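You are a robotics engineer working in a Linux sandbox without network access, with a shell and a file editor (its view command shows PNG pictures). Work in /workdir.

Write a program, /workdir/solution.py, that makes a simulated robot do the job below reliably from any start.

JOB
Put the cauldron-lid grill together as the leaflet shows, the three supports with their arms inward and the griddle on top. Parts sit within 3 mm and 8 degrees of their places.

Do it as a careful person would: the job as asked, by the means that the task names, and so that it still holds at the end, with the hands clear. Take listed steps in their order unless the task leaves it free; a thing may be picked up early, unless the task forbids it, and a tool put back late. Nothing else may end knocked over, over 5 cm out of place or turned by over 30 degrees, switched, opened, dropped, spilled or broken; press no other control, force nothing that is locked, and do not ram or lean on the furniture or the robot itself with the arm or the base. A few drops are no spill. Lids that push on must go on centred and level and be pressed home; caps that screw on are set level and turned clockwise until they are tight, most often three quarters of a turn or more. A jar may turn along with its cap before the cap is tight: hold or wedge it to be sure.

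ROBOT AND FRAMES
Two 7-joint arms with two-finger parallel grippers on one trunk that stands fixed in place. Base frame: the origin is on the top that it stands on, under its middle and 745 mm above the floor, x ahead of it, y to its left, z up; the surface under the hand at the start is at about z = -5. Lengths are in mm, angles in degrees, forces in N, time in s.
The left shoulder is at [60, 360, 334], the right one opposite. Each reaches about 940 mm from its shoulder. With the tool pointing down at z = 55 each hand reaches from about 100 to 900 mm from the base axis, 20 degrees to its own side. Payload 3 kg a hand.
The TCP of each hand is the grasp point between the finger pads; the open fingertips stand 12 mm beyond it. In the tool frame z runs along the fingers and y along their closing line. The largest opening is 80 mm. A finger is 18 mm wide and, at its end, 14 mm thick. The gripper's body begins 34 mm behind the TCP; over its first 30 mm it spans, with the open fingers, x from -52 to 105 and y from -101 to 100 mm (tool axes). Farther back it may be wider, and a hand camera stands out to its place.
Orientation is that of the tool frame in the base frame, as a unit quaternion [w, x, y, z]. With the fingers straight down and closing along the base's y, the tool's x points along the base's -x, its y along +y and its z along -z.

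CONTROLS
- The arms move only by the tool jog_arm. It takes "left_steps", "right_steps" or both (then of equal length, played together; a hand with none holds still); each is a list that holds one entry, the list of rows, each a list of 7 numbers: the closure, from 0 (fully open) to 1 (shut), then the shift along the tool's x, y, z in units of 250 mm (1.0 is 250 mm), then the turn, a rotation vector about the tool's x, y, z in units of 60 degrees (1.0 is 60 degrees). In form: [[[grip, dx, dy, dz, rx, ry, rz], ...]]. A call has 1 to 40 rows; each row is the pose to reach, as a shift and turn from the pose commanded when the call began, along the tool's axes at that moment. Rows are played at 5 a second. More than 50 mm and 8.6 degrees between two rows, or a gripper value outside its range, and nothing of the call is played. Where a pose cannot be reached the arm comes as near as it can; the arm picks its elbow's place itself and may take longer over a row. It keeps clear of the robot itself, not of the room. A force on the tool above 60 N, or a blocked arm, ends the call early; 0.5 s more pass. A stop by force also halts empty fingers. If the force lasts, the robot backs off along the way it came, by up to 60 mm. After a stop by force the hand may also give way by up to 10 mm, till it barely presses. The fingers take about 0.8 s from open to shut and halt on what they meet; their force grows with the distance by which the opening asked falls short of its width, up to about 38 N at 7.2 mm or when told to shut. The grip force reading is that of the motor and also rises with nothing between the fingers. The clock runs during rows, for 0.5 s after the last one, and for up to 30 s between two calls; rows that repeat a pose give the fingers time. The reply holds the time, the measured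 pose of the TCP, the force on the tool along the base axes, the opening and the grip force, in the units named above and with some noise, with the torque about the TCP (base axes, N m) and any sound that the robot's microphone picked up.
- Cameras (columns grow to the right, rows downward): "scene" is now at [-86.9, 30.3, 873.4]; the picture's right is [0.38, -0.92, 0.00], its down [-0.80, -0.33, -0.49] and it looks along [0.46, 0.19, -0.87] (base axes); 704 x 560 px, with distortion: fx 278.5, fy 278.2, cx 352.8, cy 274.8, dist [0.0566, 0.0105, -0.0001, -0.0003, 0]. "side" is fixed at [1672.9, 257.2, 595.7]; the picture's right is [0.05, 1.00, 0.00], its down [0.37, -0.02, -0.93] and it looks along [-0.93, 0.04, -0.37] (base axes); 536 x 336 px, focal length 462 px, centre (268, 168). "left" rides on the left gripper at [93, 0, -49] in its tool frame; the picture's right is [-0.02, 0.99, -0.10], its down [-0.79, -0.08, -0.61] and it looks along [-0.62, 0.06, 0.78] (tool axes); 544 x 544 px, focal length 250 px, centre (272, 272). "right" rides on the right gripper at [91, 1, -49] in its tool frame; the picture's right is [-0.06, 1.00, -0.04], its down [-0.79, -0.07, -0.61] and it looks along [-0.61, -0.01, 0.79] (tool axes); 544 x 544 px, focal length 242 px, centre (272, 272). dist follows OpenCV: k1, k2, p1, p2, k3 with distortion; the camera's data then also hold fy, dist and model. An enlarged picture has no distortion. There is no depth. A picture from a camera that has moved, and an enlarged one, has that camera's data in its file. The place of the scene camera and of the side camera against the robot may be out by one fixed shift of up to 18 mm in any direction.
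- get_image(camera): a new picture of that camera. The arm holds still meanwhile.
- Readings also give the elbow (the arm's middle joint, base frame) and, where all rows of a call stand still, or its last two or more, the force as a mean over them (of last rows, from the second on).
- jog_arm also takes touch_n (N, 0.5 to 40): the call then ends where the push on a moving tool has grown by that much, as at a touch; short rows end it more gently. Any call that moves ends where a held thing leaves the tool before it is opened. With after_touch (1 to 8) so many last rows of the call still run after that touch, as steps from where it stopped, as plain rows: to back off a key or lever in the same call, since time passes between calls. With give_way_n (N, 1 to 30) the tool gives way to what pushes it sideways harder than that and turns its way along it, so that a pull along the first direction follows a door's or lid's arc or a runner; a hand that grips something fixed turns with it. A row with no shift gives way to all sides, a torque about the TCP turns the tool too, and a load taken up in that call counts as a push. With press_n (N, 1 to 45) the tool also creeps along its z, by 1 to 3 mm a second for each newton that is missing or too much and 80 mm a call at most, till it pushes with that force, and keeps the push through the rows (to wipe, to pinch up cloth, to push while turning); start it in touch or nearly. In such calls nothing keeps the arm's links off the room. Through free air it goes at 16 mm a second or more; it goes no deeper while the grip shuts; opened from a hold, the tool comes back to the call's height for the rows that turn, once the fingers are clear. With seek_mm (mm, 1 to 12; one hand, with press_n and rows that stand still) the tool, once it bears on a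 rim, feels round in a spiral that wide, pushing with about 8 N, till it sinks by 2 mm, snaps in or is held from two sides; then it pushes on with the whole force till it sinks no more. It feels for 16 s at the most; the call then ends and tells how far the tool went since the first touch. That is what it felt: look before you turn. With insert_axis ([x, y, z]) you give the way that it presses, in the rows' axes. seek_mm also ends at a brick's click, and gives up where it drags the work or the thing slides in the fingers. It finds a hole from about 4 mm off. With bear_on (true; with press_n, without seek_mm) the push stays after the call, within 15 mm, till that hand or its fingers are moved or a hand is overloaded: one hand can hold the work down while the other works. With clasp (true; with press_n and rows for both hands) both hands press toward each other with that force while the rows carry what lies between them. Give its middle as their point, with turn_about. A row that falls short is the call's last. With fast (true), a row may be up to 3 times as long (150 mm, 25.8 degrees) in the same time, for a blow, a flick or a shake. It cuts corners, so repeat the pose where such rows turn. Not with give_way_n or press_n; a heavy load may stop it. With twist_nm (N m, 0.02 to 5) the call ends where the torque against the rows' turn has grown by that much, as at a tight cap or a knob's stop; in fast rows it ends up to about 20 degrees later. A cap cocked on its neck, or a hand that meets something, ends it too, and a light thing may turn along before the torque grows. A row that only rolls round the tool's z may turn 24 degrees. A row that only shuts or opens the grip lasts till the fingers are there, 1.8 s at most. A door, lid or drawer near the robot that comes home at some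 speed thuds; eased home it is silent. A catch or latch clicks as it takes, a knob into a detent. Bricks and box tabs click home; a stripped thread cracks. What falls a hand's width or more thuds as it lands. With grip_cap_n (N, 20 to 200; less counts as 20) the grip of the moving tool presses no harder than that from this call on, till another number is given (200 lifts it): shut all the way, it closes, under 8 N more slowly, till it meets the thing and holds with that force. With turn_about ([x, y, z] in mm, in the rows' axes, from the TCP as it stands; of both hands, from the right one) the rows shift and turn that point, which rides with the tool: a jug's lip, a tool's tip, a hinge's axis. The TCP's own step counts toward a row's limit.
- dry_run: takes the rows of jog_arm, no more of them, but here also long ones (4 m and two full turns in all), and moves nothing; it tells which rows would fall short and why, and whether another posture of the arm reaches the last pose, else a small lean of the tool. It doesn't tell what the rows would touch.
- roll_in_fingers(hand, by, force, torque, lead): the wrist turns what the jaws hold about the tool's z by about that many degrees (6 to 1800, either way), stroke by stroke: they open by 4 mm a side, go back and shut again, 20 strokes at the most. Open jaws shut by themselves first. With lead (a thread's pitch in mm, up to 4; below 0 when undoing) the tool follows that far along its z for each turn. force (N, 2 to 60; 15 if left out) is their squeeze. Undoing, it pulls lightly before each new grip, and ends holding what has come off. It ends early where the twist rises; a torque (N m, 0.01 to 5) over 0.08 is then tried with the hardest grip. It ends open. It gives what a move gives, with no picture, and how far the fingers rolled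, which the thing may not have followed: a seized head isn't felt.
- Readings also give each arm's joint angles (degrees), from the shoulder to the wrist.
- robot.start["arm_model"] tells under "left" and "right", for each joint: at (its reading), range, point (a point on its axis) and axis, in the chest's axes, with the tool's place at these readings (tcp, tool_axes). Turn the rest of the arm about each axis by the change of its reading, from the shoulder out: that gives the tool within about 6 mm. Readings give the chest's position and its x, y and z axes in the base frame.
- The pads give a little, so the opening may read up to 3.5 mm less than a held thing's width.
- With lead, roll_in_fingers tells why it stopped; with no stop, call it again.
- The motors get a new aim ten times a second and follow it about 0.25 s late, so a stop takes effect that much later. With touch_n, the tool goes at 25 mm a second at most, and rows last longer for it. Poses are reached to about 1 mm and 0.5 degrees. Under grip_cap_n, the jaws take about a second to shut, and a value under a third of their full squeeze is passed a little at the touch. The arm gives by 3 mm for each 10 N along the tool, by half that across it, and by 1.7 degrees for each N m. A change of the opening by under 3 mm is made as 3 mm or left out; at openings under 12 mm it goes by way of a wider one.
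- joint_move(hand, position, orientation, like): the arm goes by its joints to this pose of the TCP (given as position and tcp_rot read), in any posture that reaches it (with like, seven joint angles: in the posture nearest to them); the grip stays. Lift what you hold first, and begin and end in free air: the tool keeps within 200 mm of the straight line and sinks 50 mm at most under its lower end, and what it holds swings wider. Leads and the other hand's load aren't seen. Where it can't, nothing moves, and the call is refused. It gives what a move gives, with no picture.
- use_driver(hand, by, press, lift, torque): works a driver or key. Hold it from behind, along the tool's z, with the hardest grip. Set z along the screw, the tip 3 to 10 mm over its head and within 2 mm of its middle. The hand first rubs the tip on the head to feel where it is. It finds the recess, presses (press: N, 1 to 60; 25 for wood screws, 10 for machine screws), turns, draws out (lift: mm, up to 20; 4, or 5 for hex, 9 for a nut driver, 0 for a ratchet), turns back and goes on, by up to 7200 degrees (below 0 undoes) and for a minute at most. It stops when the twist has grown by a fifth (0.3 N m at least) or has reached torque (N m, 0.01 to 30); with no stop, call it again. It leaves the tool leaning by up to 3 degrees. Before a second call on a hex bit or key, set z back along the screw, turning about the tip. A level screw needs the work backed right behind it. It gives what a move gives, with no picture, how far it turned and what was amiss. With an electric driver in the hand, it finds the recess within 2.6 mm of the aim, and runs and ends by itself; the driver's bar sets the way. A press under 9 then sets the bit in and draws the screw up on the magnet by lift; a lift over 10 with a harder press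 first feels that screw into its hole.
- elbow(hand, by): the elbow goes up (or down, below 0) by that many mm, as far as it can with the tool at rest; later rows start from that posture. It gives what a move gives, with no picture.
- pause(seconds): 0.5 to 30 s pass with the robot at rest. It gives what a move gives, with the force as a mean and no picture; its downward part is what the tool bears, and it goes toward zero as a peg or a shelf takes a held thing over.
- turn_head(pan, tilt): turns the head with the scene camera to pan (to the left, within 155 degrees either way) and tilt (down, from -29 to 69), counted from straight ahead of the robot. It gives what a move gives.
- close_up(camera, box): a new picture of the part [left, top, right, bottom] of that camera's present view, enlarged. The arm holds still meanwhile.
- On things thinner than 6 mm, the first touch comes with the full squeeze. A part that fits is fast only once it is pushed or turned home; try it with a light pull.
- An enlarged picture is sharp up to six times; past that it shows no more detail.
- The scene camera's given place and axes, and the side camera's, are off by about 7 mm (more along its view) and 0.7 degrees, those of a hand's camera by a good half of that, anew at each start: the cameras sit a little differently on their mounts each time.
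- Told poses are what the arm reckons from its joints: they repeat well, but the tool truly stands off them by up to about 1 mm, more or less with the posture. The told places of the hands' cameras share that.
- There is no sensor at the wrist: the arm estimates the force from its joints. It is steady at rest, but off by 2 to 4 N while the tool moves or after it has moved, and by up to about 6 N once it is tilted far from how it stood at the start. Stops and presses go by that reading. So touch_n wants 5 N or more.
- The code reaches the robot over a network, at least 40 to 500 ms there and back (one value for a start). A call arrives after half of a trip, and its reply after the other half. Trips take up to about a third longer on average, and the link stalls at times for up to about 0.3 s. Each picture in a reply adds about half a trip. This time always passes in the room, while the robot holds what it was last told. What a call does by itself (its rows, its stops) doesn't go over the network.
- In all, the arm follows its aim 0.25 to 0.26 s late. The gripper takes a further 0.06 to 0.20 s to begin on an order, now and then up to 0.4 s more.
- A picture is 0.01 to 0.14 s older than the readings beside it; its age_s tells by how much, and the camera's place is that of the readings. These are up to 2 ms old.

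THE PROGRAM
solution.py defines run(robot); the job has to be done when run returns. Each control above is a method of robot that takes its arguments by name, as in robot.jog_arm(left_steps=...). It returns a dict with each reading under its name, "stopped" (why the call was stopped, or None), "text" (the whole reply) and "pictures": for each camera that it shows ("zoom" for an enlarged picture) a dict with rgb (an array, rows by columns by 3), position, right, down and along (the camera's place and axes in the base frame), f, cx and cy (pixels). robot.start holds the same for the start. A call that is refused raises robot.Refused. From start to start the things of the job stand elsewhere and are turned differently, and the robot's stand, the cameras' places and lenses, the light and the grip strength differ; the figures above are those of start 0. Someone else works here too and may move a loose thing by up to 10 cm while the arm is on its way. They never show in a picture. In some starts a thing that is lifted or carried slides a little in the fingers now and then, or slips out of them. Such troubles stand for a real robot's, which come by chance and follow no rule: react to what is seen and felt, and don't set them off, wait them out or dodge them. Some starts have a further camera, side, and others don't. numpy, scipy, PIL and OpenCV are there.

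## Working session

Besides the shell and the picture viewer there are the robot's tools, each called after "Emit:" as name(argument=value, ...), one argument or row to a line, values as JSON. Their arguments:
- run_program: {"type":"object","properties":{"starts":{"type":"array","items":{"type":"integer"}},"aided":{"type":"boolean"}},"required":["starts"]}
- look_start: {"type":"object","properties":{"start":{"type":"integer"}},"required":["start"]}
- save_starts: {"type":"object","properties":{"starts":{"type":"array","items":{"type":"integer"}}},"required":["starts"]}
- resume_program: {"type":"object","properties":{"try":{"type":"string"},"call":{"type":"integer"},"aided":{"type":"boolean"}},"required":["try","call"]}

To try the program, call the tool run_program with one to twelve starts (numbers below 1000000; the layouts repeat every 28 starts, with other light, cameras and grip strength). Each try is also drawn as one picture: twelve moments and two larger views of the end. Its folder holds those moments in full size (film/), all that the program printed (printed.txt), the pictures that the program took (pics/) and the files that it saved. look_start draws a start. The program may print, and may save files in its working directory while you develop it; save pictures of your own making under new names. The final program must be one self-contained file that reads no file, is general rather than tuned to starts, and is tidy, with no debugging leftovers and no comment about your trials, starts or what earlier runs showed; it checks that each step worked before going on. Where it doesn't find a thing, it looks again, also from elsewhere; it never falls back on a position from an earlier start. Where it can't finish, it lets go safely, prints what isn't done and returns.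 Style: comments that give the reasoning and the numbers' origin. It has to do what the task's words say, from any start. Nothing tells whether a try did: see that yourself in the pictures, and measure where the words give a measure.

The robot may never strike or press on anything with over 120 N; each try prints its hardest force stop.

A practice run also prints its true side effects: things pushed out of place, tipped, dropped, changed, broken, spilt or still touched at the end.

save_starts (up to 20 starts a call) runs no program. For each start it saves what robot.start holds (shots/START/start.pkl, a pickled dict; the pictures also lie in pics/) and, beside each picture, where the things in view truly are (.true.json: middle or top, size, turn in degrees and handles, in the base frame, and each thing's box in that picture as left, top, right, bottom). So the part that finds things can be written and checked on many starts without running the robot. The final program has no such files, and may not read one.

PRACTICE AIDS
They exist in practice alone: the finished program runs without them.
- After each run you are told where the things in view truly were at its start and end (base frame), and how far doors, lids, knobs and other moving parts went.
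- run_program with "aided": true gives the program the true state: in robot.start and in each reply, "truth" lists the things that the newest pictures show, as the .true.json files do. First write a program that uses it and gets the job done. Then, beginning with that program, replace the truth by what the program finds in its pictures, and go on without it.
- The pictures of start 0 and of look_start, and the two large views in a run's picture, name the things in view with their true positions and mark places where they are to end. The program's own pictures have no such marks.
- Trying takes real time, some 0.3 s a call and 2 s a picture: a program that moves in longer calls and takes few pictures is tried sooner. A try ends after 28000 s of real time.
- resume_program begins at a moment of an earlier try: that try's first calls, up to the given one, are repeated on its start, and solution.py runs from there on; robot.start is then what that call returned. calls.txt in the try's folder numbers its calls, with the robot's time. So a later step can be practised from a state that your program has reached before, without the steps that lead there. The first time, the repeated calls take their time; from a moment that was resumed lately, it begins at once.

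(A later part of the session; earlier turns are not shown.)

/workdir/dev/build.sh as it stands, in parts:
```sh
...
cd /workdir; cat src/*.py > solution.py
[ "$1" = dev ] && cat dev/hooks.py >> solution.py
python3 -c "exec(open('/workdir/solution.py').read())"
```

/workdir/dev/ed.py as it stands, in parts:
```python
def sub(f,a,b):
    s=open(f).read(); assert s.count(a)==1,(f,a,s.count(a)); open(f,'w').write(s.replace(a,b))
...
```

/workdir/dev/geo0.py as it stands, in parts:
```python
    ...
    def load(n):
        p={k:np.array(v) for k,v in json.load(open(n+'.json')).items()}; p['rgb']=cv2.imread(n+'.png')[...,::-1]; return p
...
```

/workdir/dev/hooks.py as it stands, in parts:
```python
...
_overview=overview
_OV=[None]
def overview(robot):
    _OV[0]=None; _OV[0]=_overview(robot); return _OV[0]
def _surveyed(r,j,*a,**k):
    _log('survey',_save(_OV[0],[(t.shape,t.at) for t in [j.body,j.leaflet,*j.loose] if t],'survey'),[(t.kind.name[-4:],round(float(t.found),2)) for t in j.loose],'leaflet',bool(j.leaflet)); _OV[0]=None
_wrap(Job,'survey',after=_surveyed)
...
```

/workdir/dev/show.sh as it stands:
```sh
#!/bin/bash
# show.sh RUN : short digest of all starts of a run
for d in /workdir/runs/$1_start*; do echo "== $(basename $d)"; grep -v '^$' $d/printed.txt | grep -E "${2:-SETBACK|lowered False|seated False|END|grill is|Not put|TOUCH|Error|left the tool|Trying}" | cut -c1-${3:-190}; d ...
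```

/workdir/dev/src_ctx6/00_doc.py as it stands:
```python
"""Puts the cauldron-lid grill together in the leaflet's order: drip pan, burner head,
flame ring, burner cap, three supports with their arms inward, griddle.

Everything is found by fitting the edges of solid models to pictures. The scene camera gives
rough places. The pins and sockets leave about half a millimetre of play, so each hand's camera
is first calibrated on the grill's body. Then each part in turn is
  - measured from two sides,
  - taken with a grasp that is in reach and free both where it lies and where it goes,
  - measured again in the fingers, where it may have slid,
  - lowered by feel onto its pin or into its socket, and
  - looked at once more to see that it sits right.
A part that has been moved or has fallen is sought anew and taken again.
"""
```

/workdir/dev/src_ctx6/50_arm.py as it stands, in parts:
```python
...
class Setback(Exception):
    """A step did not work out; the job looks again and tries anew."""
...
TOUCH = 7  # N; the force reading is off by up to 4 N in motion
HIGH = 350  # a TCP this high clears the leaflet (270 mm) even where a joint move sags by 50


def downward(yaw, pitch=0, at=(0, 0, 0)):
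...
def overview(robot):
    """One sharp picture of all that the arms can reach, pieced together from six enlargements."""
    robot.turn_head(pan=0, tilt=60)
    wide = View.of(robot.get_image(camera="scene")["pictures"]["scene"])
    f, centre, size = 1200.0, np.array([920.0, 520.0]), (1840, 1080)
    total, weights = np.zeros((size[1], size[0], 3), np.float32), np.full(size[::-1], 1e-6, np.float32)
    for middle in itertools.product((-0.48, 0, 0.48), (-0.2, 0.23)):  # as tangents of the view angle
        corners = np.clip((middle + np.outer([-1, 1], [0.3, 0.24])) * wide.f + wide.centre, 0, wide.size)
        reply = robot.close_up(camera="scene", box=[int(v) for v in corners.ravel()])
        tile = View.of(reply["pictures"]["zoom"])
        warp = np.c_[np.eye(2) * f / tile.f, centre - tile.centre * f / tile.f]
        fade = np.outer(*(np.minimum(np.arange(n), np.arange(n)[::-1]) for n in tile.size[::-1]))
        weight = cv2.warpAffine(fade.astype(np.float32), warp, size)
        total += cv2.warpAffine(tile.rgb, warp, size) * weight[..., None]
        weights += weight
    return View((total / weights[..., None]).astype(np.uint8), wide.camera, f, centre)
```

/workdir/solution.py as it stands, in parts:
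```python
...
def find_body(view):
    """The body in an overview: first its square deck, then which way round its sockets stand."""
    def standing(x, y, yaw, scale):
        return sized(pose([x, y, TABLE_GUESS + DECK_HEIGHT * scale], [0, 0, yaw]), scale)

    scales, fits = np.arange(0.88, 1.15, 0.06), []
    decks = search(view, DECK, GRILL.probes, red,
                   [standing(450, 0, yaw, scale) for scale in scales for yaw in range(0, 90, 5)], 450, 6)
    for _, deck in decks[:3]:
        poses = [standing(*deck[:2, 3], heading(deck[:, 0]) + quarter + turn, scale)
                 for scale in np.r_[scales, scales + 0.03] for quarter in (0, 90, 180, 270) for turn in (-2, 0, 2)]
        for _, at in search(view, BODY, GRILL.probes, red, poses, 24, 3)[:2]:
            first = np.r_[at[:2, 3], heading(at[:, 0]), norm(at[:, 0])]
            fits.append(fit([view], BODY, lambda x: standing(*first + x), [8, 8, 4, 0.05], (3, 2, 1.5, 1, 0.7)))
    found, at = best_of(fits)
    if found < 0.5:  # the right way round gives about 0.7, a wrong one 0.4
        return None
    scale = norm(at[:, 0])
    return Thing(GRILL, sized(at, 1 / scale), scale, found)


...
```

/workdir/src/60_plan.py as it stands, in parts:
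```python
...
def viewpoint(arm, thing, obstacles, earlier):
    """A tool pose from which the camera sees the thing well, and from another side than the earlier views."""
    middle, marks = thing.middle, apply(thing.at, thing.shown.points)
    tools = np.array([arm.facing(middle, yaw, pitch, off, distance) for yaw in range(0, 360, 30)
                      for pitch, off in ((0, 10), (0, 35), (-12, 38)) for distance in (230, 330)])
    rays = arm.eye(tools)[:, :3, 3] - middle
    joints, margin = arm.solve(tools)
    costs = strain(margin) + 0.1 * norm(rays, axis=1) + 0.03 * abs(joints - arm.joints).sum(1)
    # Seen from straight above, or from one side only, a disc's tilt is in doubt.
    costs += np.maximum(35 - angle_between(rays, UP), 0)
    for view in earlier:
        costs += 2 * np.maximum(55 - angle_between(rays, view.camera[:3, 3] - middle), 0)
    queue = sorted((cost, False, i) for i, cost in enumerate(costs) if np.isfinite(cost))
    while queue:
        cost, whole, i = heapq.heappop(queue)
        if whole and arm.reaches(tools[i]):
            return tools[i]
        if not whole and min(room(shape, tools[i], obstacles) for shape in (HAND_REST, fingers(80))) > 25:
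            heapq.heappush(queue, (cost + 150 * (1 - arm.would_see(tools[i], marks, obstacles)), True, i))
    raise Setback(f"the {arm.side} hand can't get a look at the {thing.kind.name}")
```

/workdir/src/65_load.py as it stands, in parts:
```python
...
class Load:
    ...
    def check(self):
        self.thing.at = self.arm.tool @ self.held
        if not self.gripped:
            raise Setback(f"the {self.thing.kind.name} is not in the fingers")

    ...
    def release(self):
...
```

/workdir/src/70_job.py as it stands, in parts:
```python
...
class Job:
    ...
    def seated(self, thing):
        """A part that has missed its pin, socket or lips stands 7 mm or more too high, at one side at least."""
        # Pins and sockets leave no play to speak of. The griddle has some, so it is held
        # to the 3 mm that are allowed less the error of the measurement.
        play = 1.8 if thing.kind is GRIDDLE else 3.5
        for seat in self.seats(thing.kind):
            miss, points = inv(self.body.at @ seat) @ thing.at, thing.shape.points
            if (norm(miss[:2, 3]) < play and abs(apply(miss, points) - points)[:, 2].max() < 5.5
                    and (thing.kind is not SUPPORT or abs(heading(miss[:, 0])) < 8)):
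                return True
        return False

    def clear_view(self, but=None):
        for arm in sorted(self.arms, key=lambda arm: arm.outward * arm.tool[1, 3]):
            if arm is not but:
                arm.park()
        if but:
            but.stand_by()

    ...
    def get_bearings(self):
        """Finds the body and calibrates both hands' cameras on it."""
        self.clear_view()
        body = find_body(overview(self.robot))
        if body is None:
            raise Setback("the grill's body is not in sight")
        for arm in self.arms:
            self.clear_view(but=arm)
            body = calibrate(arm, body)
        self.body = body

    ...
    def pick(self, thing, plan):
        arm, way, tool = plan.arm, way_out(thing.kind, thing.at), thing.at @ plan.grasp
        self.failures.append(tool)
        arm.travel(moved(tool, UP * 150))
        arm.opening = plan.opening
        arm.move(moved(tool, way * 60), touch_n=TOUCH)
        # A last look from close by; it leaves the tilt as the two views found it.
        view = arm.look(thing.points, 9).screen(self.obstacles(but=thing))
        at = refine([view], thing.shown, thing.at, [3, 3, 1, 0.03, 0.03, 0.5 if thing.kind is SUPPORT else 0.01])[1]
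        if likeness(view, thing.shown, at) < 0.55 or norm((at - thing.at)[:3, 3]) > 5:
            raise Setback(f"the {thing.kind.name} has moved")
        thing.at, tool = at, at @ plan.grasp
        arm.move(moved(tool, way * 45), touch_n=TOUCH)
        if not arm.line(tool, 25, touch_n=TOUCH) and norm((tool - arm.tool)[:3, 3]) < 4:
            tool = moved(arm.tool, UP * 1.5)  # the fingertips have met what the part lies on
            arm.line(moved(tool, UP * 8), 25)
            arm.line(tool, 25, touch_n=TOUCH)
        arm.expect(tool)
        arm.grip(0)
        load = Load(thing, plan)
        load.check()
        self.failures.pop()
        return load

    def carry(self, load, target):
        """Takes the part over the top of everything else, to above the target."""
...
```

```bash
cd /workdir && grep -v '^$' runs/030_start20/printed.txt | awk '/^\[1(1[5-9]|2[0-9]|3[0-7])/' | cut -c1-170 | grep -v "dry run" | head -70
```

```text
[1163]   find lid support [80, 81] [0.73, 0.92] 0.83 [161.5 169.   10.4] tilt 90; 0.34 [305.  155.3   2.3] tilt 82; 0.27 [301.7 275.4  -2.8] tilt 91; 0.27 [162.3 172.7  3
[1177]     r n4 ->[178.  165.7 350. ] err [-0.6 -0.4 -0.3] rot 0.1 gap 80.1 F [2. 1. 0.]   
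[1178]     r n4 ->[250.1 148.7 350. ] err [ 0.1 -0.1  0.3] rot 0.1 gap 80.1 F [ 1.  1. -1.]   
[1180]     r n6 ->[250.1 148.7 149.7] err [ 1.1  0.7 -1. ] rot 0.3 gap 80.1 F [ 3. -1. -1.]   
[1180]     travel right [  57.   16.   13.  128.   -6.   37. -106.]
[1182]     r n6 ->[250.7 149.2 350. ] err [-1.2 -0.9  0.8] rot 0.4 gap 80.1 F [ 2. -0. -1.]   
[1185]     r n21 ->[218.8  69.9 350. ] err [ 0.2 -0.1 -0.4] rot 0.3 gap 80.1 F [ 0. -2. -1.]   
[1186]     r n6 ->[218.8  69.9 130. ] err [-0.5  0.6 -0.5] rot 0.1 gap 80.1 F [ 2. -1. -1.]   
[1186]     travel right [ 49.   6.  21. 152.  11.  11. -31.]
[1188]   find lid support [82, 83] [1.13, 1.05] 1.09 [161.1 169.5  10.9] tilt 90; 0.20 [191.8 133.7   4.4] tilt 5; 0.20 [233.4 151.9   4.1] tilt 5; 0.18 [209.6 135.4   3.
[1196]     r n8 ->[218.3  70.5 450. ] err [0.1 0.7 0.2] rot 0.3 gap 80.1 F [ 1.  0. -1.]   
[1203]     l n1 ->[579.6 360.7 600. ] err [ 0.  -0.1 -0.2] rot 0.0 gap 79.6 F [ 2.  1. -1.]   
[1222]  plan lid support right cost 41.8 width 14.8 pitch 80 yaw 158 seat [-218.71  143.27  -34.36] [88.31 20.63 21.21]
[1222]  plan lid support left cost 87.6 width 44.7 pitch -0 yaw -111 seat [-77.5  -44.75   0.  ] [   0.    0. -150.]
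[1225]     r n5 ->[187.  158.9 169.2] err [0.5 0.8 0.3] rot 0.1 gap 80.1 F [ 0.  0. -0.]   
[1225]     travel right [ 58.  13.  21. 128. -22.  43. -64.]
[1227]     r n4 ->[187.  158.9  79.2] err [ 0.7 -0.1 -0.3] rot 0.2 gap 33.3 F [ 1.  0. -0.] T  
[1228]   fit pick [84] found 0.76 [ 0.05 -0.33  0.5 ] [-0.    0.    0.23] like 1.12
[1229]     r n1 ->[187.1 158.6  64.7] err [ 0.6  0.2 -0.3] rot 0.4 gap 33.3 F [ 1. -1.  0.] T  
[1231]     r n9 ->[187.1 158.6  19.7] err [-0.6 -0.4  7.7] rot 0.3 gap 33.3 F [ 2. -0. -1.] T stopped in row 9 (right hand): TOUCH 
[1231] SETBACK the right hand did not arrive (stopped in row 9 (right hand): the force on the tool changed by as much as was asked; the commanded pose now lies on the row
[1232]     r n9 ->[186.5 158.2 350. ] err [ 2.1 -0.4  0.5] rot 0.2 gap 33.3 F [ 1. -0. -1.]   
[1232] STEP lid support
[1234]     r n1 ->[188.6 157.8 350.5] err [-0.5  0.  -0.4] rot 0.4 gap 80.1 F [ 1.  0. -1.]   
[1235]     r n4 ->[247.8 129.9 350. ] err [1.  0.2 0.4] rot 0.3 gap 80.1 F [ 2.  0. -2.]   
[1236]     r n5 ->[247.8 129.9 150.5] err [-0.7 -0.1 -0.3] rot 0.5 gap 80.1 F [ 1.  0. -2.]   
[1236]     travel right [ 48.  13.  20. 132.  -8.  35. -76.]
[1238]     r n5 ->[247.  129.5 350. ] err [-0.5  1.2  0.3] rot 0.2 gap 80.1 F [ 2. -2. -1.]   
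[1242]     r n27 ->[207.3 180.4 350. ] err [-0.   0.3 -0.9] rot 0.3 gap 80.1 F [2. 1. 0.]   
[1244]     r n5 ->[207.3 180.4 150.5] err [-0.3  0.2 -0.3] rot 0.2 gap 80.1 F [ 2.  0. -1.]   
[1244]     travel right [  56.   18.   19.  125.  -10.   38. -189.]
[1245]   find lid support [85, 86] [0.13, 0.25] 0.19 [208.4 124.9   2.2] tilt 3; 0.13 [234.5 157.4   2.8] tilt 3; 0.04 [158.4 166.6  10.6] tilt 88; off [ 9. 77. 39.]
[1247]   find lid support [87, 88] [0.09, 0.64] 0.37 [215.7  77.4  33.8] tilt 55; 0.17 [243.9 155.1  25.1] tilt 53; 0.16 [218.2  84.    7.9] tilt 55; 0.11 [245.1 179.2   
[1249]   polished 0.37 -> 0.40 [216.3  78.5  33.7] tilt 54 off [31. 69. 39.]
[1252]     r n5 ->[207.4 180.3 350. ] err [-0.6 -0.7  0.3] rot 0.2 gap 80.1 F [ 1.  1. -1.]   
[1254]     r n7 ->[226.5 178.3 350. ] err [0.8 0.1 0.2] rot 0.3 gap 80.1 F [ 2.  0. -1.]   
[1255]     r n5 ->[226.5 178.3 150.5] err [ 0.2  0.7 -0.8] rot 0.3 gap 80.1 F [ 2. -0.  1.]   
[1255]     travel right [  55.   19.   18.  124.   -9.   38. -161.]
[1257]     r n5 ->[226.6 179.  350. ] err [-1.   0.1 -0.1] rot 0.2 gap 80.1 F [ 2.  0. -3.]   
[1260]     r n21 ->[279.1 111.9 350. ] err [ 0.1 -0.3  0. ] rot 0.2 gap 80.1 F [ 1.  0. -1.]   
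[1262]     r n6 ->[279.1 111.9 130.7] err [ 0.5  0.4 -0. ] rot 0.2 gap 80.1 F [2. 1. 1.]   
[1262]     travel right [  48.   15.   15.  133.   15.   32. -100.]
[1264]   find lid support [89, 90] [0.39, 0.31] 0.35 [100.7  44.4   3.2] tilt 7; 0.31 [296.6 258.7   5.1] tilt 2; 0.26 [204.4 209.4   2.9] tilt 2; 0.22 [126.8  46.3   3.4
[1265]   polished 0.35 -> 0.42 [109.1  49.1   5.1] tilt 10 off [-97. -20.  40.]
[1266]   polished 0.31 -> 0.35 [299.5 255.    6.3] tilt 5 off [-88. -14. -40.]
[1299]   find lid support [91, 92] [0.98, 1.1] 1.04 [143.7  88.4  10.9] tilt 90; 0.34 [222.3 244.3  57.7] tilt 72; 0.29 [195.6 207.1  18.9] tilt 105; 0.21 [161.1 179.3  5
[1318]     r n6 ->[279.1 112.1 350. ] err [-1.2 -0.2 -0.2] rot 0.3 gap 80.1 F [ 1. -2. -0.]   
[1320]     r n7 ->[270.   71.4 350. ] err [ 0.7  0.1 -0.1] rot 0.3 gap 80.1 F [ 1.  0. -1.]   
[1322]     r n6 ->[270.   71.4 130. ] err [-0.7  0.3 -0.1] rot 0.3 gap 80.1 F [ 2. -0. -0.]   
[1322]     travel right [  46.   12.   16.  137.   12.   38. -128.]
[1324]     r n6 ->[269.   71.4 350. ] err [ 0.5  0.1 -0.2] rot 0.2 gap 80.1 F [ 2.  1. -0.]   
[1327]     r n21 ->[191.2 138.8 350. ] err [ 0.6  0.5 -0.2] rot 0.2 gap 80.1 F [2. 0. 0.]   
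[1328]     r n6 ->[191.2 138.8 130. ] err [-1.1 -1.2  0.2] rot 0.3 gap 80.1 F [ 2. -1.  1.]   
[1328]     travel right [  58.   19.   18.  125.  -11.   49. -186.]
[1329]   find lid support [93, 94] [1.15, 0.9] 1.02 [144.   88.6  11.2] tilt 90; 0.17 [224.5  85.5   5.6] tilt 3; 0.13 [196.7  88.1   3.5] tilt 4; 0.07 [215.7  57.9   3.7
[1336]     r n8 ->[190.2 137.3 450. ] err [-1.2  0.5 -0.2] rot 0.3 gap 80.1 F [ 2.  0. -2.]   
[1362]  plan lid support right cost 125.9 width 14.8 pitch -90 yaw -19 seat [-284.76   93.6   -34.07] [87.9  23.46 24.05]
[1362]  plan lid support left cost 10.3 width 12.2 pitch -0 yaw 71 seat [-77.5  -44.75   0.  ] [   0.   -0. -150.]
[1365]     r n5 ->[182.5  75.6 168.6] err [-0.2 -0.4 -0.5] rot 0.2 gap 80.1 F [ 1. -1. -1.]   
[1365]     travel right [ 50.   0.  24. 147.   0.  33.  92.]
[1368]     r n4 ->[182.5  75.6  78.6] err [ 0.6 -0.  -0.2] rot 0.4 gap 33.3 F [ 2. -1. -1.] T  
[1369]   fit pick [95] found 0.82 [ 0.02 -0.5   0.03] [-0.   -0.    0.36] like 0.91
[1370]     r n1 ->[182.6  75.4  63.6] err [ 0.2 -0.2  0. ] rot 0.1 gap 33.3 F [2. 1. 0.] T  
[1372]     r n10 ->[182.6  75.4  18.6] err [-0.4 -0.3  0.2] rot 0.2 gap 33.3 F [ 2.  1. -0.] T  
[1373]     r n1 ->[182.2  75.1  18.8] err [0.1 0.  0. ] rot 0.0 gap 14.6 F [2. 1. 1.]   
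[1375]     r n5 ->[182.3  75.1  43.8] err [ 0.2  0.1 -0.4] rot 0.2 gap 14.6 F [ 2. -0. -2.]   
[1377]     r n6 ->[182.5  75.2 184.6] err [-0.4  0.3  0.3] rot 0.1 gap 14.6 F [ 3. -0. -2.]   
[1378]     r n2 ->[182.5  75.2 184.6] err [-0.3  0.4  0.3] rot 0.0 gap 14.6 F [ 3. -0. -1.]   
[1379]   held lid support 96 first 0.68 best 0.68 [-0.35 -0.42  0.42] [-0.07 -0.46 -0.21]
[1379]  PASS ON lid support
```

```bash
cd /workdir && cp -r src dev/src_ctx7 && python3 - <<'E'
import sys; sys.path.insert(0,'dev')
from ed import *
sub('src/00_doc.py','''A part that has been moved or has fallen is sought anew and taken again.
''','''A part that has been moved or has fallen is sought anew and taken again. If it has landed on
its side or upside down, one hand passes it to the other, which takes it the right way up.
''')
sub('src/60_plan.py','''    raise Setback(f"the {arm.side} hand can't get a look at the {thing.kind.name}")
''','''    return None
''')
sub('src/60_plan.py','''    """A tool pose from which the camera sees the thing well, and from another side than the earlier views."""''',
'''    """A tool pose, if there is one, from which the camera sees the thing well,
    and from another side than the earlier views."""''')
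sub('src/65_load.py','''            load.check()
            self.release()
            idle = self.plan
        finally:
''','''            load.check()
            idle = self.plan
        finally:  # the giver leaves only once the taker has it; else the taker leaves
''')
sub('src/50_arm.py','''def overview(robot):
    """One sharp picture of all that the arms can reach, pieced together from six enlargements."""
    robot.turn_head(pan=0, tilt=60)
''','''def overview(robot, pan=0):
    """One sharp picture of all that the arms can reach, pieced together from six enlargements."""
    robot.turn_head(pan=pan, tilt=HEAD_TILT)
''')
sub('src/50_arm.py','''        weights += weight
''','''        weights += weight
    if pan:  # the mast turns with the head, and the planner takes it to face ahead
        robot.turn_head(pan=0, tilt=HEAD_TILT)
''')
sub('src/50_arm.py','''even where a joint move sags by 50
''','''even where a joint move sags by 50
HEAD_TILT = 60  # puts the middle of the scene camera's picture 400 mm ahead on the table
''')
sub('src/70_job.py','''        """Finds the body and calibrates both hands' cameras on it."""
        self.clear_view()
        body = find_body(overview(self.robot))
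''','''        """Finds the body, if need be with the head turned aside, and calibrates both hands' cameras on it."""
        self.clear_view()
        body = next(filter(None, (find_body(overview(self.robot, pan)) for pan in (0, 30, -30))), None)
''')
sub('src/70_job.py','play = 1.8 if','play = 2.0 if')
sub('dev/hooks.py','''def overview(robot):
    _OV[0]=None; _OV[0]=_overview(robot)''','''def overview(robot,pan=0):
    _OV[0]=None; _OV[0]=_overview(robot,pan)''')
E
dev/build.sh dev; wc -l solution.py
```

```text
1840 solution.py
```

Emit:
run_program(
  starts=[108,120,121,122,123,124,125,126],
  aided=true,
)

```text
start 108: the program ran to its end; ended at 894 s after 516 calls; force stops 0; side effects: none; picture: runs/031_start108/film.png
truly, at the start (base frame, mm): grill body middle [455.0, 56.0, 40.0], turned 6.0 degrees; drip pan middle [193.0, -11.0, 17.0], turned 27.0 degrees; burner head middle [651.0, 49.0, 30.0], turned 61.0 degrees; flame ring middle [723.0, 63.0, 11.0], turned 89.0 degrees; burner cap middle [796.0, 89.0, 11.0], turned 45.0 degrees; lid support middle [123.0, 126.0, 56.0], turned 101.0 degrees; lid support middle [180.0, 137.0, 56.0], turned 101.0 degrees; lid support middle [237.0, 148.0, 56.0], turned 101.0 degrees; cauldron lid griddle middle [691.0, 206.0, 31.0], turned 4.0 degrees; grill leaflet middle [588.0, 407.0, 121.0], turned 12.0 degrees; burner parts board middle [694.0, 153.0, -1.0], turned 18.0 degrees
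truly, at the end (base frame, mm): grill body middle [455.0, 56.0, 40.0], turned 6.0 degrees; drip pan middle [456.0, 60.0, 59.0], turned 78.0 degrees; burner head middle [455.0, 60.0, 91.0], turned 51.0 degrees; flame ring middle [456.0, 60.0, 103.0], turned 75.0 degrees; burner cap middle [456.0, 60.0, 117.0], turned 35.0 degrees; lid support middle [392.0, 15.0, 99.0], turned -144.0 degrees; lid support middle [525.0, 29.0, 99.0], turned -24.0 degrees; lid support middle [447.0, 137.0, 99.0], turned 96.0 degrees; cauldron lid griddle middle [455.0, 61.0, 168.0], turned -20.0 degrees

start 120: the program ran to its end; ended at 797 s after 537 calls; force stops 0; side effects: none; picture: runs/031_start120/film.png
truly, at the start (base frame, mm): grill body middle [411.0, 109.0, 37.0], turned 119.0 degrees; drip pan middle [166.0, 3.0, 16.0], turned -144.0 degrees; burner head middle [559.0, 244.0, 30.0], turned 119.0 degrees; flame ring middle [466.0, 365.0, 12.0], turned -117.0 degrees; burner cap middle [656.0, 272.0, 12.0], turned -16.0 degrees; lid support middle [67.0, 135.0, 52.0], turned 121.0 degrees; lid support middle [113.0, 163.0, 52.0], turned 121.0 degrees; lid support middle [158.0, 190.0, 52.0], turned 121.0 degrees; cauldron lid griddle middle [618.0, 469.0, 31.0], turned -29.0 degrees; grill leaflet middle [373.0, 596.0, 124.0], turned 32.0 degrees; burner parts board middle [584.0, 353.0, 1.0], turned 32.0 degrees
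truly, at the end (base frame, mm): grill body middle [411.0, 109.0, 37.0], turned 119.0 degrees; drip pan middle [407.0, 107.0, 54.0], turned -175.0 degrees; burner head middle [407.0, 106.0, 83.0], turned 117.0 degrees; flame ring middle [407.0, 107.0, 94.0], turned -149.0 degrees; burner cap middle [407.0, 106.0, 107.0], turned -47.0 degrees; lid support middle [467.0, 71.0, 90.0], turned -31.0 degrees; lid support middle [409.0, 177.0, 90.0], turned 89.0 degrees; lid support middle [345.0, 73.0, 90.0], turned -151.0 degrees; cauldron lid griddle middle [407.0, 106.0, 153.0], turned -76.0 degrees

start 121: the program ran to its end; ended at 864 s after 560 calls; force stops 0; side effects: none; picture: runs/031_start121/film.png
truly, at the start (base frame, mm): grill body middle [426.0, -124.0, 33.0], turned -14.0 degrees; drip pan middle [148.0, -42.0, 11.0], turned 83.0 degrees; burner head middle [553.0, -234.0, 25.0], turned -14.0 degrees; flame ring middle [744.0, -301.0, 8.0], turned -173.0 degrees; burner cap middle [675.0, -275.0, 8.0], turned 2.0 degrees; lid support middle [198.0, 69.0, 47.0], turned 73.0 degrees; lid support middle [248.0, 54.0, 47.0], turned 73.0 degrees; lid support middle [298.0, 39.0, 47.0], turned 73.0 degrees; cauldron lid griddle middle [723.0, -76.0, 26.0], turned 48.0 degrees; grill leaflet middle [741.0, 124.0, 116.0], turned -14.0 degrees; burner parts board middle [698.0, -153.0, -3.0], turned -17.0 degrees
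truly, at the end (base frame, mm): grill body middle [426.0, -124.0, 33.0], turned -14.0 degrees; drip pan middle [426.0, -120.0, 49.0], turned 113.0 degrees; burner head middle [427.0, -120.0, 77.0], turned -14.0 degrees; flame ring middle [428.0, -119.0, 88.0], turned -139.0 degrees; burner cap middle [427.0, -120.0, 101.0], turned 32.0 degrees; lid support middle [361.0, -139.0, 85.0], turned -164.0 degrees; lid support middle [444.0, -53.0, 85.0], turned 76.0 degrees; lid support middle [476.0, -169.0, 85.0], turned -44.0 degrees; cauldron lid griddle middle [426.0, -118.0, 146.0], turned 63.0 degrees

start 122: the program ran to its end; ended at 868 s after 536 calls; force stops 0; side effects: none; picture: runs/031_start122/film.png
truly, at the start (base frame, mm): grill body middle [368.0, -289.0, 38.0], turned -42.0 degrees; drip pan middle [155.0, -35.0, 16.0], turned 71.0 degrees; burner head middle [589.0, -151.0, 27.0], turned -138.0 degrees; flame ring middle [559.0, -316.0, 13.0], turned 164.0 degrees; burner cap middle [670.0, -501.0, 13.0], turned -151.0 degrees; lid support middle [236.0, 68.0, 52.0], turned 56.0 degrees; lid support middle [280.0, 39.0, 52.0], turned 56.0 degrees; lid support middle [323.0, 10.0, 52.0], turned 56.0 degrees; cauldron lid griddle middle [714.0, -292.0, 31.0], turned -108.0 degrees; grill leaflet middle [767.0, -92.0, 127.0], turned -35.0 degrees; burner parts board middle [629.0, -336.0, 2.0], turned -31.0 degrees
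truly, at the end (base frame, mm): grill body middle [368.0, -289.0, 38.0], turned -42.0 degrees; drip pan middle [371.0, -286.0, 54.0], turned 93.0 degrees; burner head middle [371.0, -285.0, 83.0], turned -169.0 degrees; flame ring middle [371.0, -285.0, 94.0], turned 168.0 degrees; burner cap middle [371.0, -285.0, 106.0], turned -148.0 degrees; lid support middle [392.0, -352.0, 90.0], turned -72.0 degrees; lid support middle [302.0, -271.0, 90.0], turned 168.0 degrees; lid support middle [416.0, -234.0, 90.0], turned 48.0 degrees; cauldron lid griddle middle [369.0, -286.0, 152.0], turned 0.0 degrees

start 123: the program ran to its end; ended at 799 s after 549 calls; force stops 0; side effects: none; picture: runs/031_start123/film.png
truly, at the start (base frame, mm): grill body middle [485.0, -139.0, 33.0], turned -5.0 degrees; drip pan middle [190.0, -106.0, 10.0], turned 173.0 degrees; burner head middle [660.0, -204.0, 25.0], turned 155.0 degrees; flame ring middle [678.0, -99.0, 8.0], turned 85.0 degrees; burner cap middle [722.0, 16.0, 8.0], turned 171.0 degrees; lid support middle [272.0, 106.0, 47.0], turned 65.0 degrees; lid support middle [319.0, 84.0, 47.0], turned 65.0 degrees; lid support middle [366.0, 61.0, 47.0], turned 65.0 degrees; cauldron lid griddle middle [843.0, -100.0, 26.0], turned 20.0 degrees; grill leaflet middle [802.0, 161.0, 125.0], turned -9.0 degrees; grill parts board middle [283.0, 8.0, 4.0], turned -25.0 degrees
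truly, at the end (base frame, mm): grill body middle [485.0, -139.0, 33.0], turned -5.0 degrees; drip pan middle [486.0, -136.0, 49.0], turned -132.0 degrees; burner head middle [486.0, -136.0, 78.0], turned 167.0 degrees; flame ring middle [486.0, -135.0, 88.0], turned 93.0 degrees; burner cap middle [487.0, -135.0, 101.0], turned 164.0 degrees; lid support middle [543.0, -175.0, 85.0], turned -35.0 degrees; lid support middle [492.0, -66.0, 85.0], turned 85.0 degrees; lid support middle [423.0, -164.0, 85.0], turned -155.0 degrees; cauldron lid griddle middle [486.0, -135.0, 147.0], turned 60.0 degrees

start 124: the program ran to its end; ended at 956 s after 519 calls; force stops 0; side effects: none; picture: runs/031_start124/film.png
truly, at the start (base frame, mm): grill body middle [357.0, -242.0, 42.0], turned -43.0 degrees; drip pan middle [175.0, -106.0, 18.0], turned -105.0 degrees; burner head middle [414.0, -428.0, 33.0], turned 60.0 degrees; flame ring middle [570.0, -536.0, 13.0], turned -78.0 degrees; burner cap middle [486.0, -496.0, 13.0], turned 25.0 degrees; lid support middle [219.0, 49.0, 58.0], turned 47.0 degrees; lid support middle [262.0, 9.0, 58.0], turned 47.0 degrees; lid support middle [306.0, -31.0, 58.0], turned 47.0 degrees; cauldron lid griddle middle [593.0, -333.0, 34.0], turned -8.0 degrees; grill leaflet middle [744.0, -169.0, 127.0], turned -44.0 degrees; burner parts board middle [553.0, -409.0, 1.0], turned -35.0 degrees
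truly, at the end (base frame, mm): grill body middle [357.0, -242.0, 42.0], turned -43.0 degrees; drip pan middle [360.0, -238.0, 61.0], turned -72.0 degrees; burner head middle [360.0, -239.0, 93.0], turned 93.0 degrees; flame ring middle [360.0, -239.0, 106.0], turned 12.0 degrees; burner cap middle [361.0, -238.0, 120.0], turned 92.0 degrees; lid support middle [283.0, -221.0, 102.0], turned 167.0 degrees; lid support middle [383.0, -314.0, 102.0], turned -73.0 degrees; lid support middle [413.0, -181.0, 102.0], turned 47.0 degrees; cauldron lid griddle middle [361.0, -238.0, 172.0], turned 100.0 degrees

start 125: the program ran to its end; ended at 813 s after 526 calls; force stops 0; side effects: none; picture: runs/031_start125/film.png
truly, at the start (base frame, mm): grill body middle [432.0, 168.0, 32.0], turned 36.0 degrees; drip pan middle [315.0, -8.0, 11.0], turned -66.0 degrees; burner head middle [621.0, 189.0, 25.0], turned 13.0 degrees; flame ring middle [696.0, 264.0, 8.0], turned 134.0 degrees; burner cap middle [768.0, 290.0, 8.0], turned 155.0 degrees; lid support middle [126.0, 75.0, 46.0], turned 133.0 degrees; lid support middle [164.0, 110.0, 46.0], turned 133.0 degrees; lid support middle [202.0, 145.0, 46.0], turned 133.0 degrees; cauldron lid griddle middle [634.0, 429.0, 26.0], turned 81.0 degrees; grill leaflet middle [451.0, 571.0, 118.0], turned 32.0 degrees; burner parts board middle [630.0, 338.0, -3.0], turned 34.0 degrees
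truly, at the end (base frame, mm): grill body middle [432.0, 168.0, 32.0], turned 36.0 degrees; drip pan middle [430.0, 171.0, 48.0], turned -59.0 degrees; burner head middle [430.0, 171.0, 76.0], turned 19.0 degrees; flame ring middle [430.0, 171.0, 87.0], turned 110.0 degrees; burner cap middle [430.0, 170.0, 100.0], turned 132.0 degrees; lid support middle [498.0, 179.0, 84.0], turned 6.0 degrees; lid support middle [389.0, 226.0, 84.0], turned 126.0 degrees; lid support middle [402.0, 109.0, 84.0], turned -114.0 degrees; cauldron lid griddle middle [429.0, 171.0, 145.0], turned 41.0 degrees

start 126: the program ran to its end; ended at 841 s after 527 calls; force stops 0; side effects: none; picture: runs/031_start126/film.png
truly, at the start (base frame, mm): grill body middle [376.0, -204.0, 35.0], turned -38.0 degrees; drip pan middle [134.0, -110.0, 12.0], turned -114.0 degrees; burner head middle [418.0, -376.0, 23.0], turned -131.0 degrees; flame ring middle [579.0, -426.0, 7.0], turned 178.0 degrees; burner cap middle [607.0, -509.0, 7.0], turned -13.0 degrees; lid support middle [211.0, 59.0, 50.0], turned 52.0 degrees; lid support middle [256.0, 24.0, 50.0], turned 52.0 degrees; lid support middle [300.0, -10.0, 50.0], turned 52.0 degrees; cauldron lid griddle middle [680.0, -308.0, 27.0], turned -45.0 degrees; grill leaflet middle [741.0, -71.0, 115.0], turned -39.0 degrees; burner parts board middle [599.0, -345.0, -5.0], turned -36.0 degrees
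truly, at the end (base frame, mm): grill body middle [376.0, -204.0, 35.0], turned -38.0 degrees; drip pan middle [379.0, -200.0, 52.0], turned -77.0 degrees; burner head middle [379.0, -201.0, 83.0], turned -111.0 degrees; flame ring middle [379.0, -201.0, 95.0], turned -56.0 degrees; burner cap middle [379.0, -201.0, 108.0], turned 24.0 degrees; lid support middle [406.0, -270.0, 91.0], turned -68.0 degrees; lid support middle [424.0, -142.0, 91.0], turned 52.0 degrees; lid support middle [305.0, -189.0, 91.0], turned 172.0 degrees; cauldron lid griddle middle [379.0, -201.0, 157.0], turned -8.0 degrees
```

```bash
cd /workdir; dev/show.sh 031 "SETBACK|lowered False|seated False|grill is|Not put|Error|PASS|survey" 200
```

```text
== 031_start108
[ 357] survey 1 [('port', 1.15), ('port', 1.15), ('port', 1.14), (' cap', 1.09), ('ddle', 0.95), (' pan', 0.93), ('ring', 0.86), ('head', 0.76)] leaflet True
The grill is together.
== 031_start120
[ 226] survey 1 [(' cap', 1.29), ('port', 1.22), ('port', 1.21), ('port', 1.21), (' pan', 1.14), ('ring', 1.06), ('ddle', 0.98), ('head', 0.98)] leaflet True
The grill is together.
== 031_start121
[ 204] survey 1 [(' cap', 1.29), ('port', 1.09), (' pan', 1.09), ('port', 1.08), ('port', 1.05), ('ring', 1.04), ('ddle', 0.95), ('head', 0.94)] leaflet True
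[ 302] SETBACK the left hand did not arrive (stopped in row 5 (left hand): the held thing left the tool; the commanded pose is now the measured one)
[ 302] SETBACK the drip pan is not in the fingers
[ 996]  seated False [-0.5  2.1  0.7] tilt 0.4 yaw 30
[ 996] SETBACK the griddle doesn't sit right
The grill is together.
== 031_start122
[ 350] survey 1 [(' cap', 1.29), ('ring', 1.08), ('port', 1.06), ('port', 1.05), ('port', 1.0), (' pan', 0.98), ('ddle', 0.98), ('head', 0.76)] leaflet True
[ 950]   lowered False [ 0.8 -0.1 15. ]
[1064]   lowered False [ 1.5 -0.2  9.1]
The grill is together.
== 031_start123
[ 344] survey 1 [(' cap', 1.28), (' pan', 1.13), ('port', 1.06), ('port', 1.03), ('port', 0.98), ('ring', 0.97), ('ddle', 0.95), ('head', 0.86)] leaflet True
[ 475] SETBACK the right hand did not arrive (stopped in row 4 (right hand): the held thing left the tool; the commanded pose is now the measured one)
[ 475] SETBACK the burner head is not in the fingers
The grill is together.
== 031_start124
[ 355] survey 1 [(' cap', 1.19), ('port', 1.07), ('port', 1.06), ('port', 1.02), (' pan', 1.0), ('ddle', 0.91), ('ring', 0.87), ('head', 0.79)] leaflet True
The grill is together.
== 031_start125
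[ 279] survey 1 [(' cap', 1.23), ('port', 1.15), ('port', 1.14), ('port', 1.1), ('ring', 1.03), ('ddle', 0.98), ('head', 0.9), (' pan', 0.78)] leaflet True
The grill is together.
== 031_start126
[ 344] survey 1 [(' cap', 1.16), ('port', 1.08), ('port', 1.04), ('ring', 1.03), (' pan', 1.01), ('ddle', 1.0), ('port', 0.99), ('head', 0.79)] leaflet True
[ 825]   lowered False [-0.  -0.1 14.8]
The grill is together.
```

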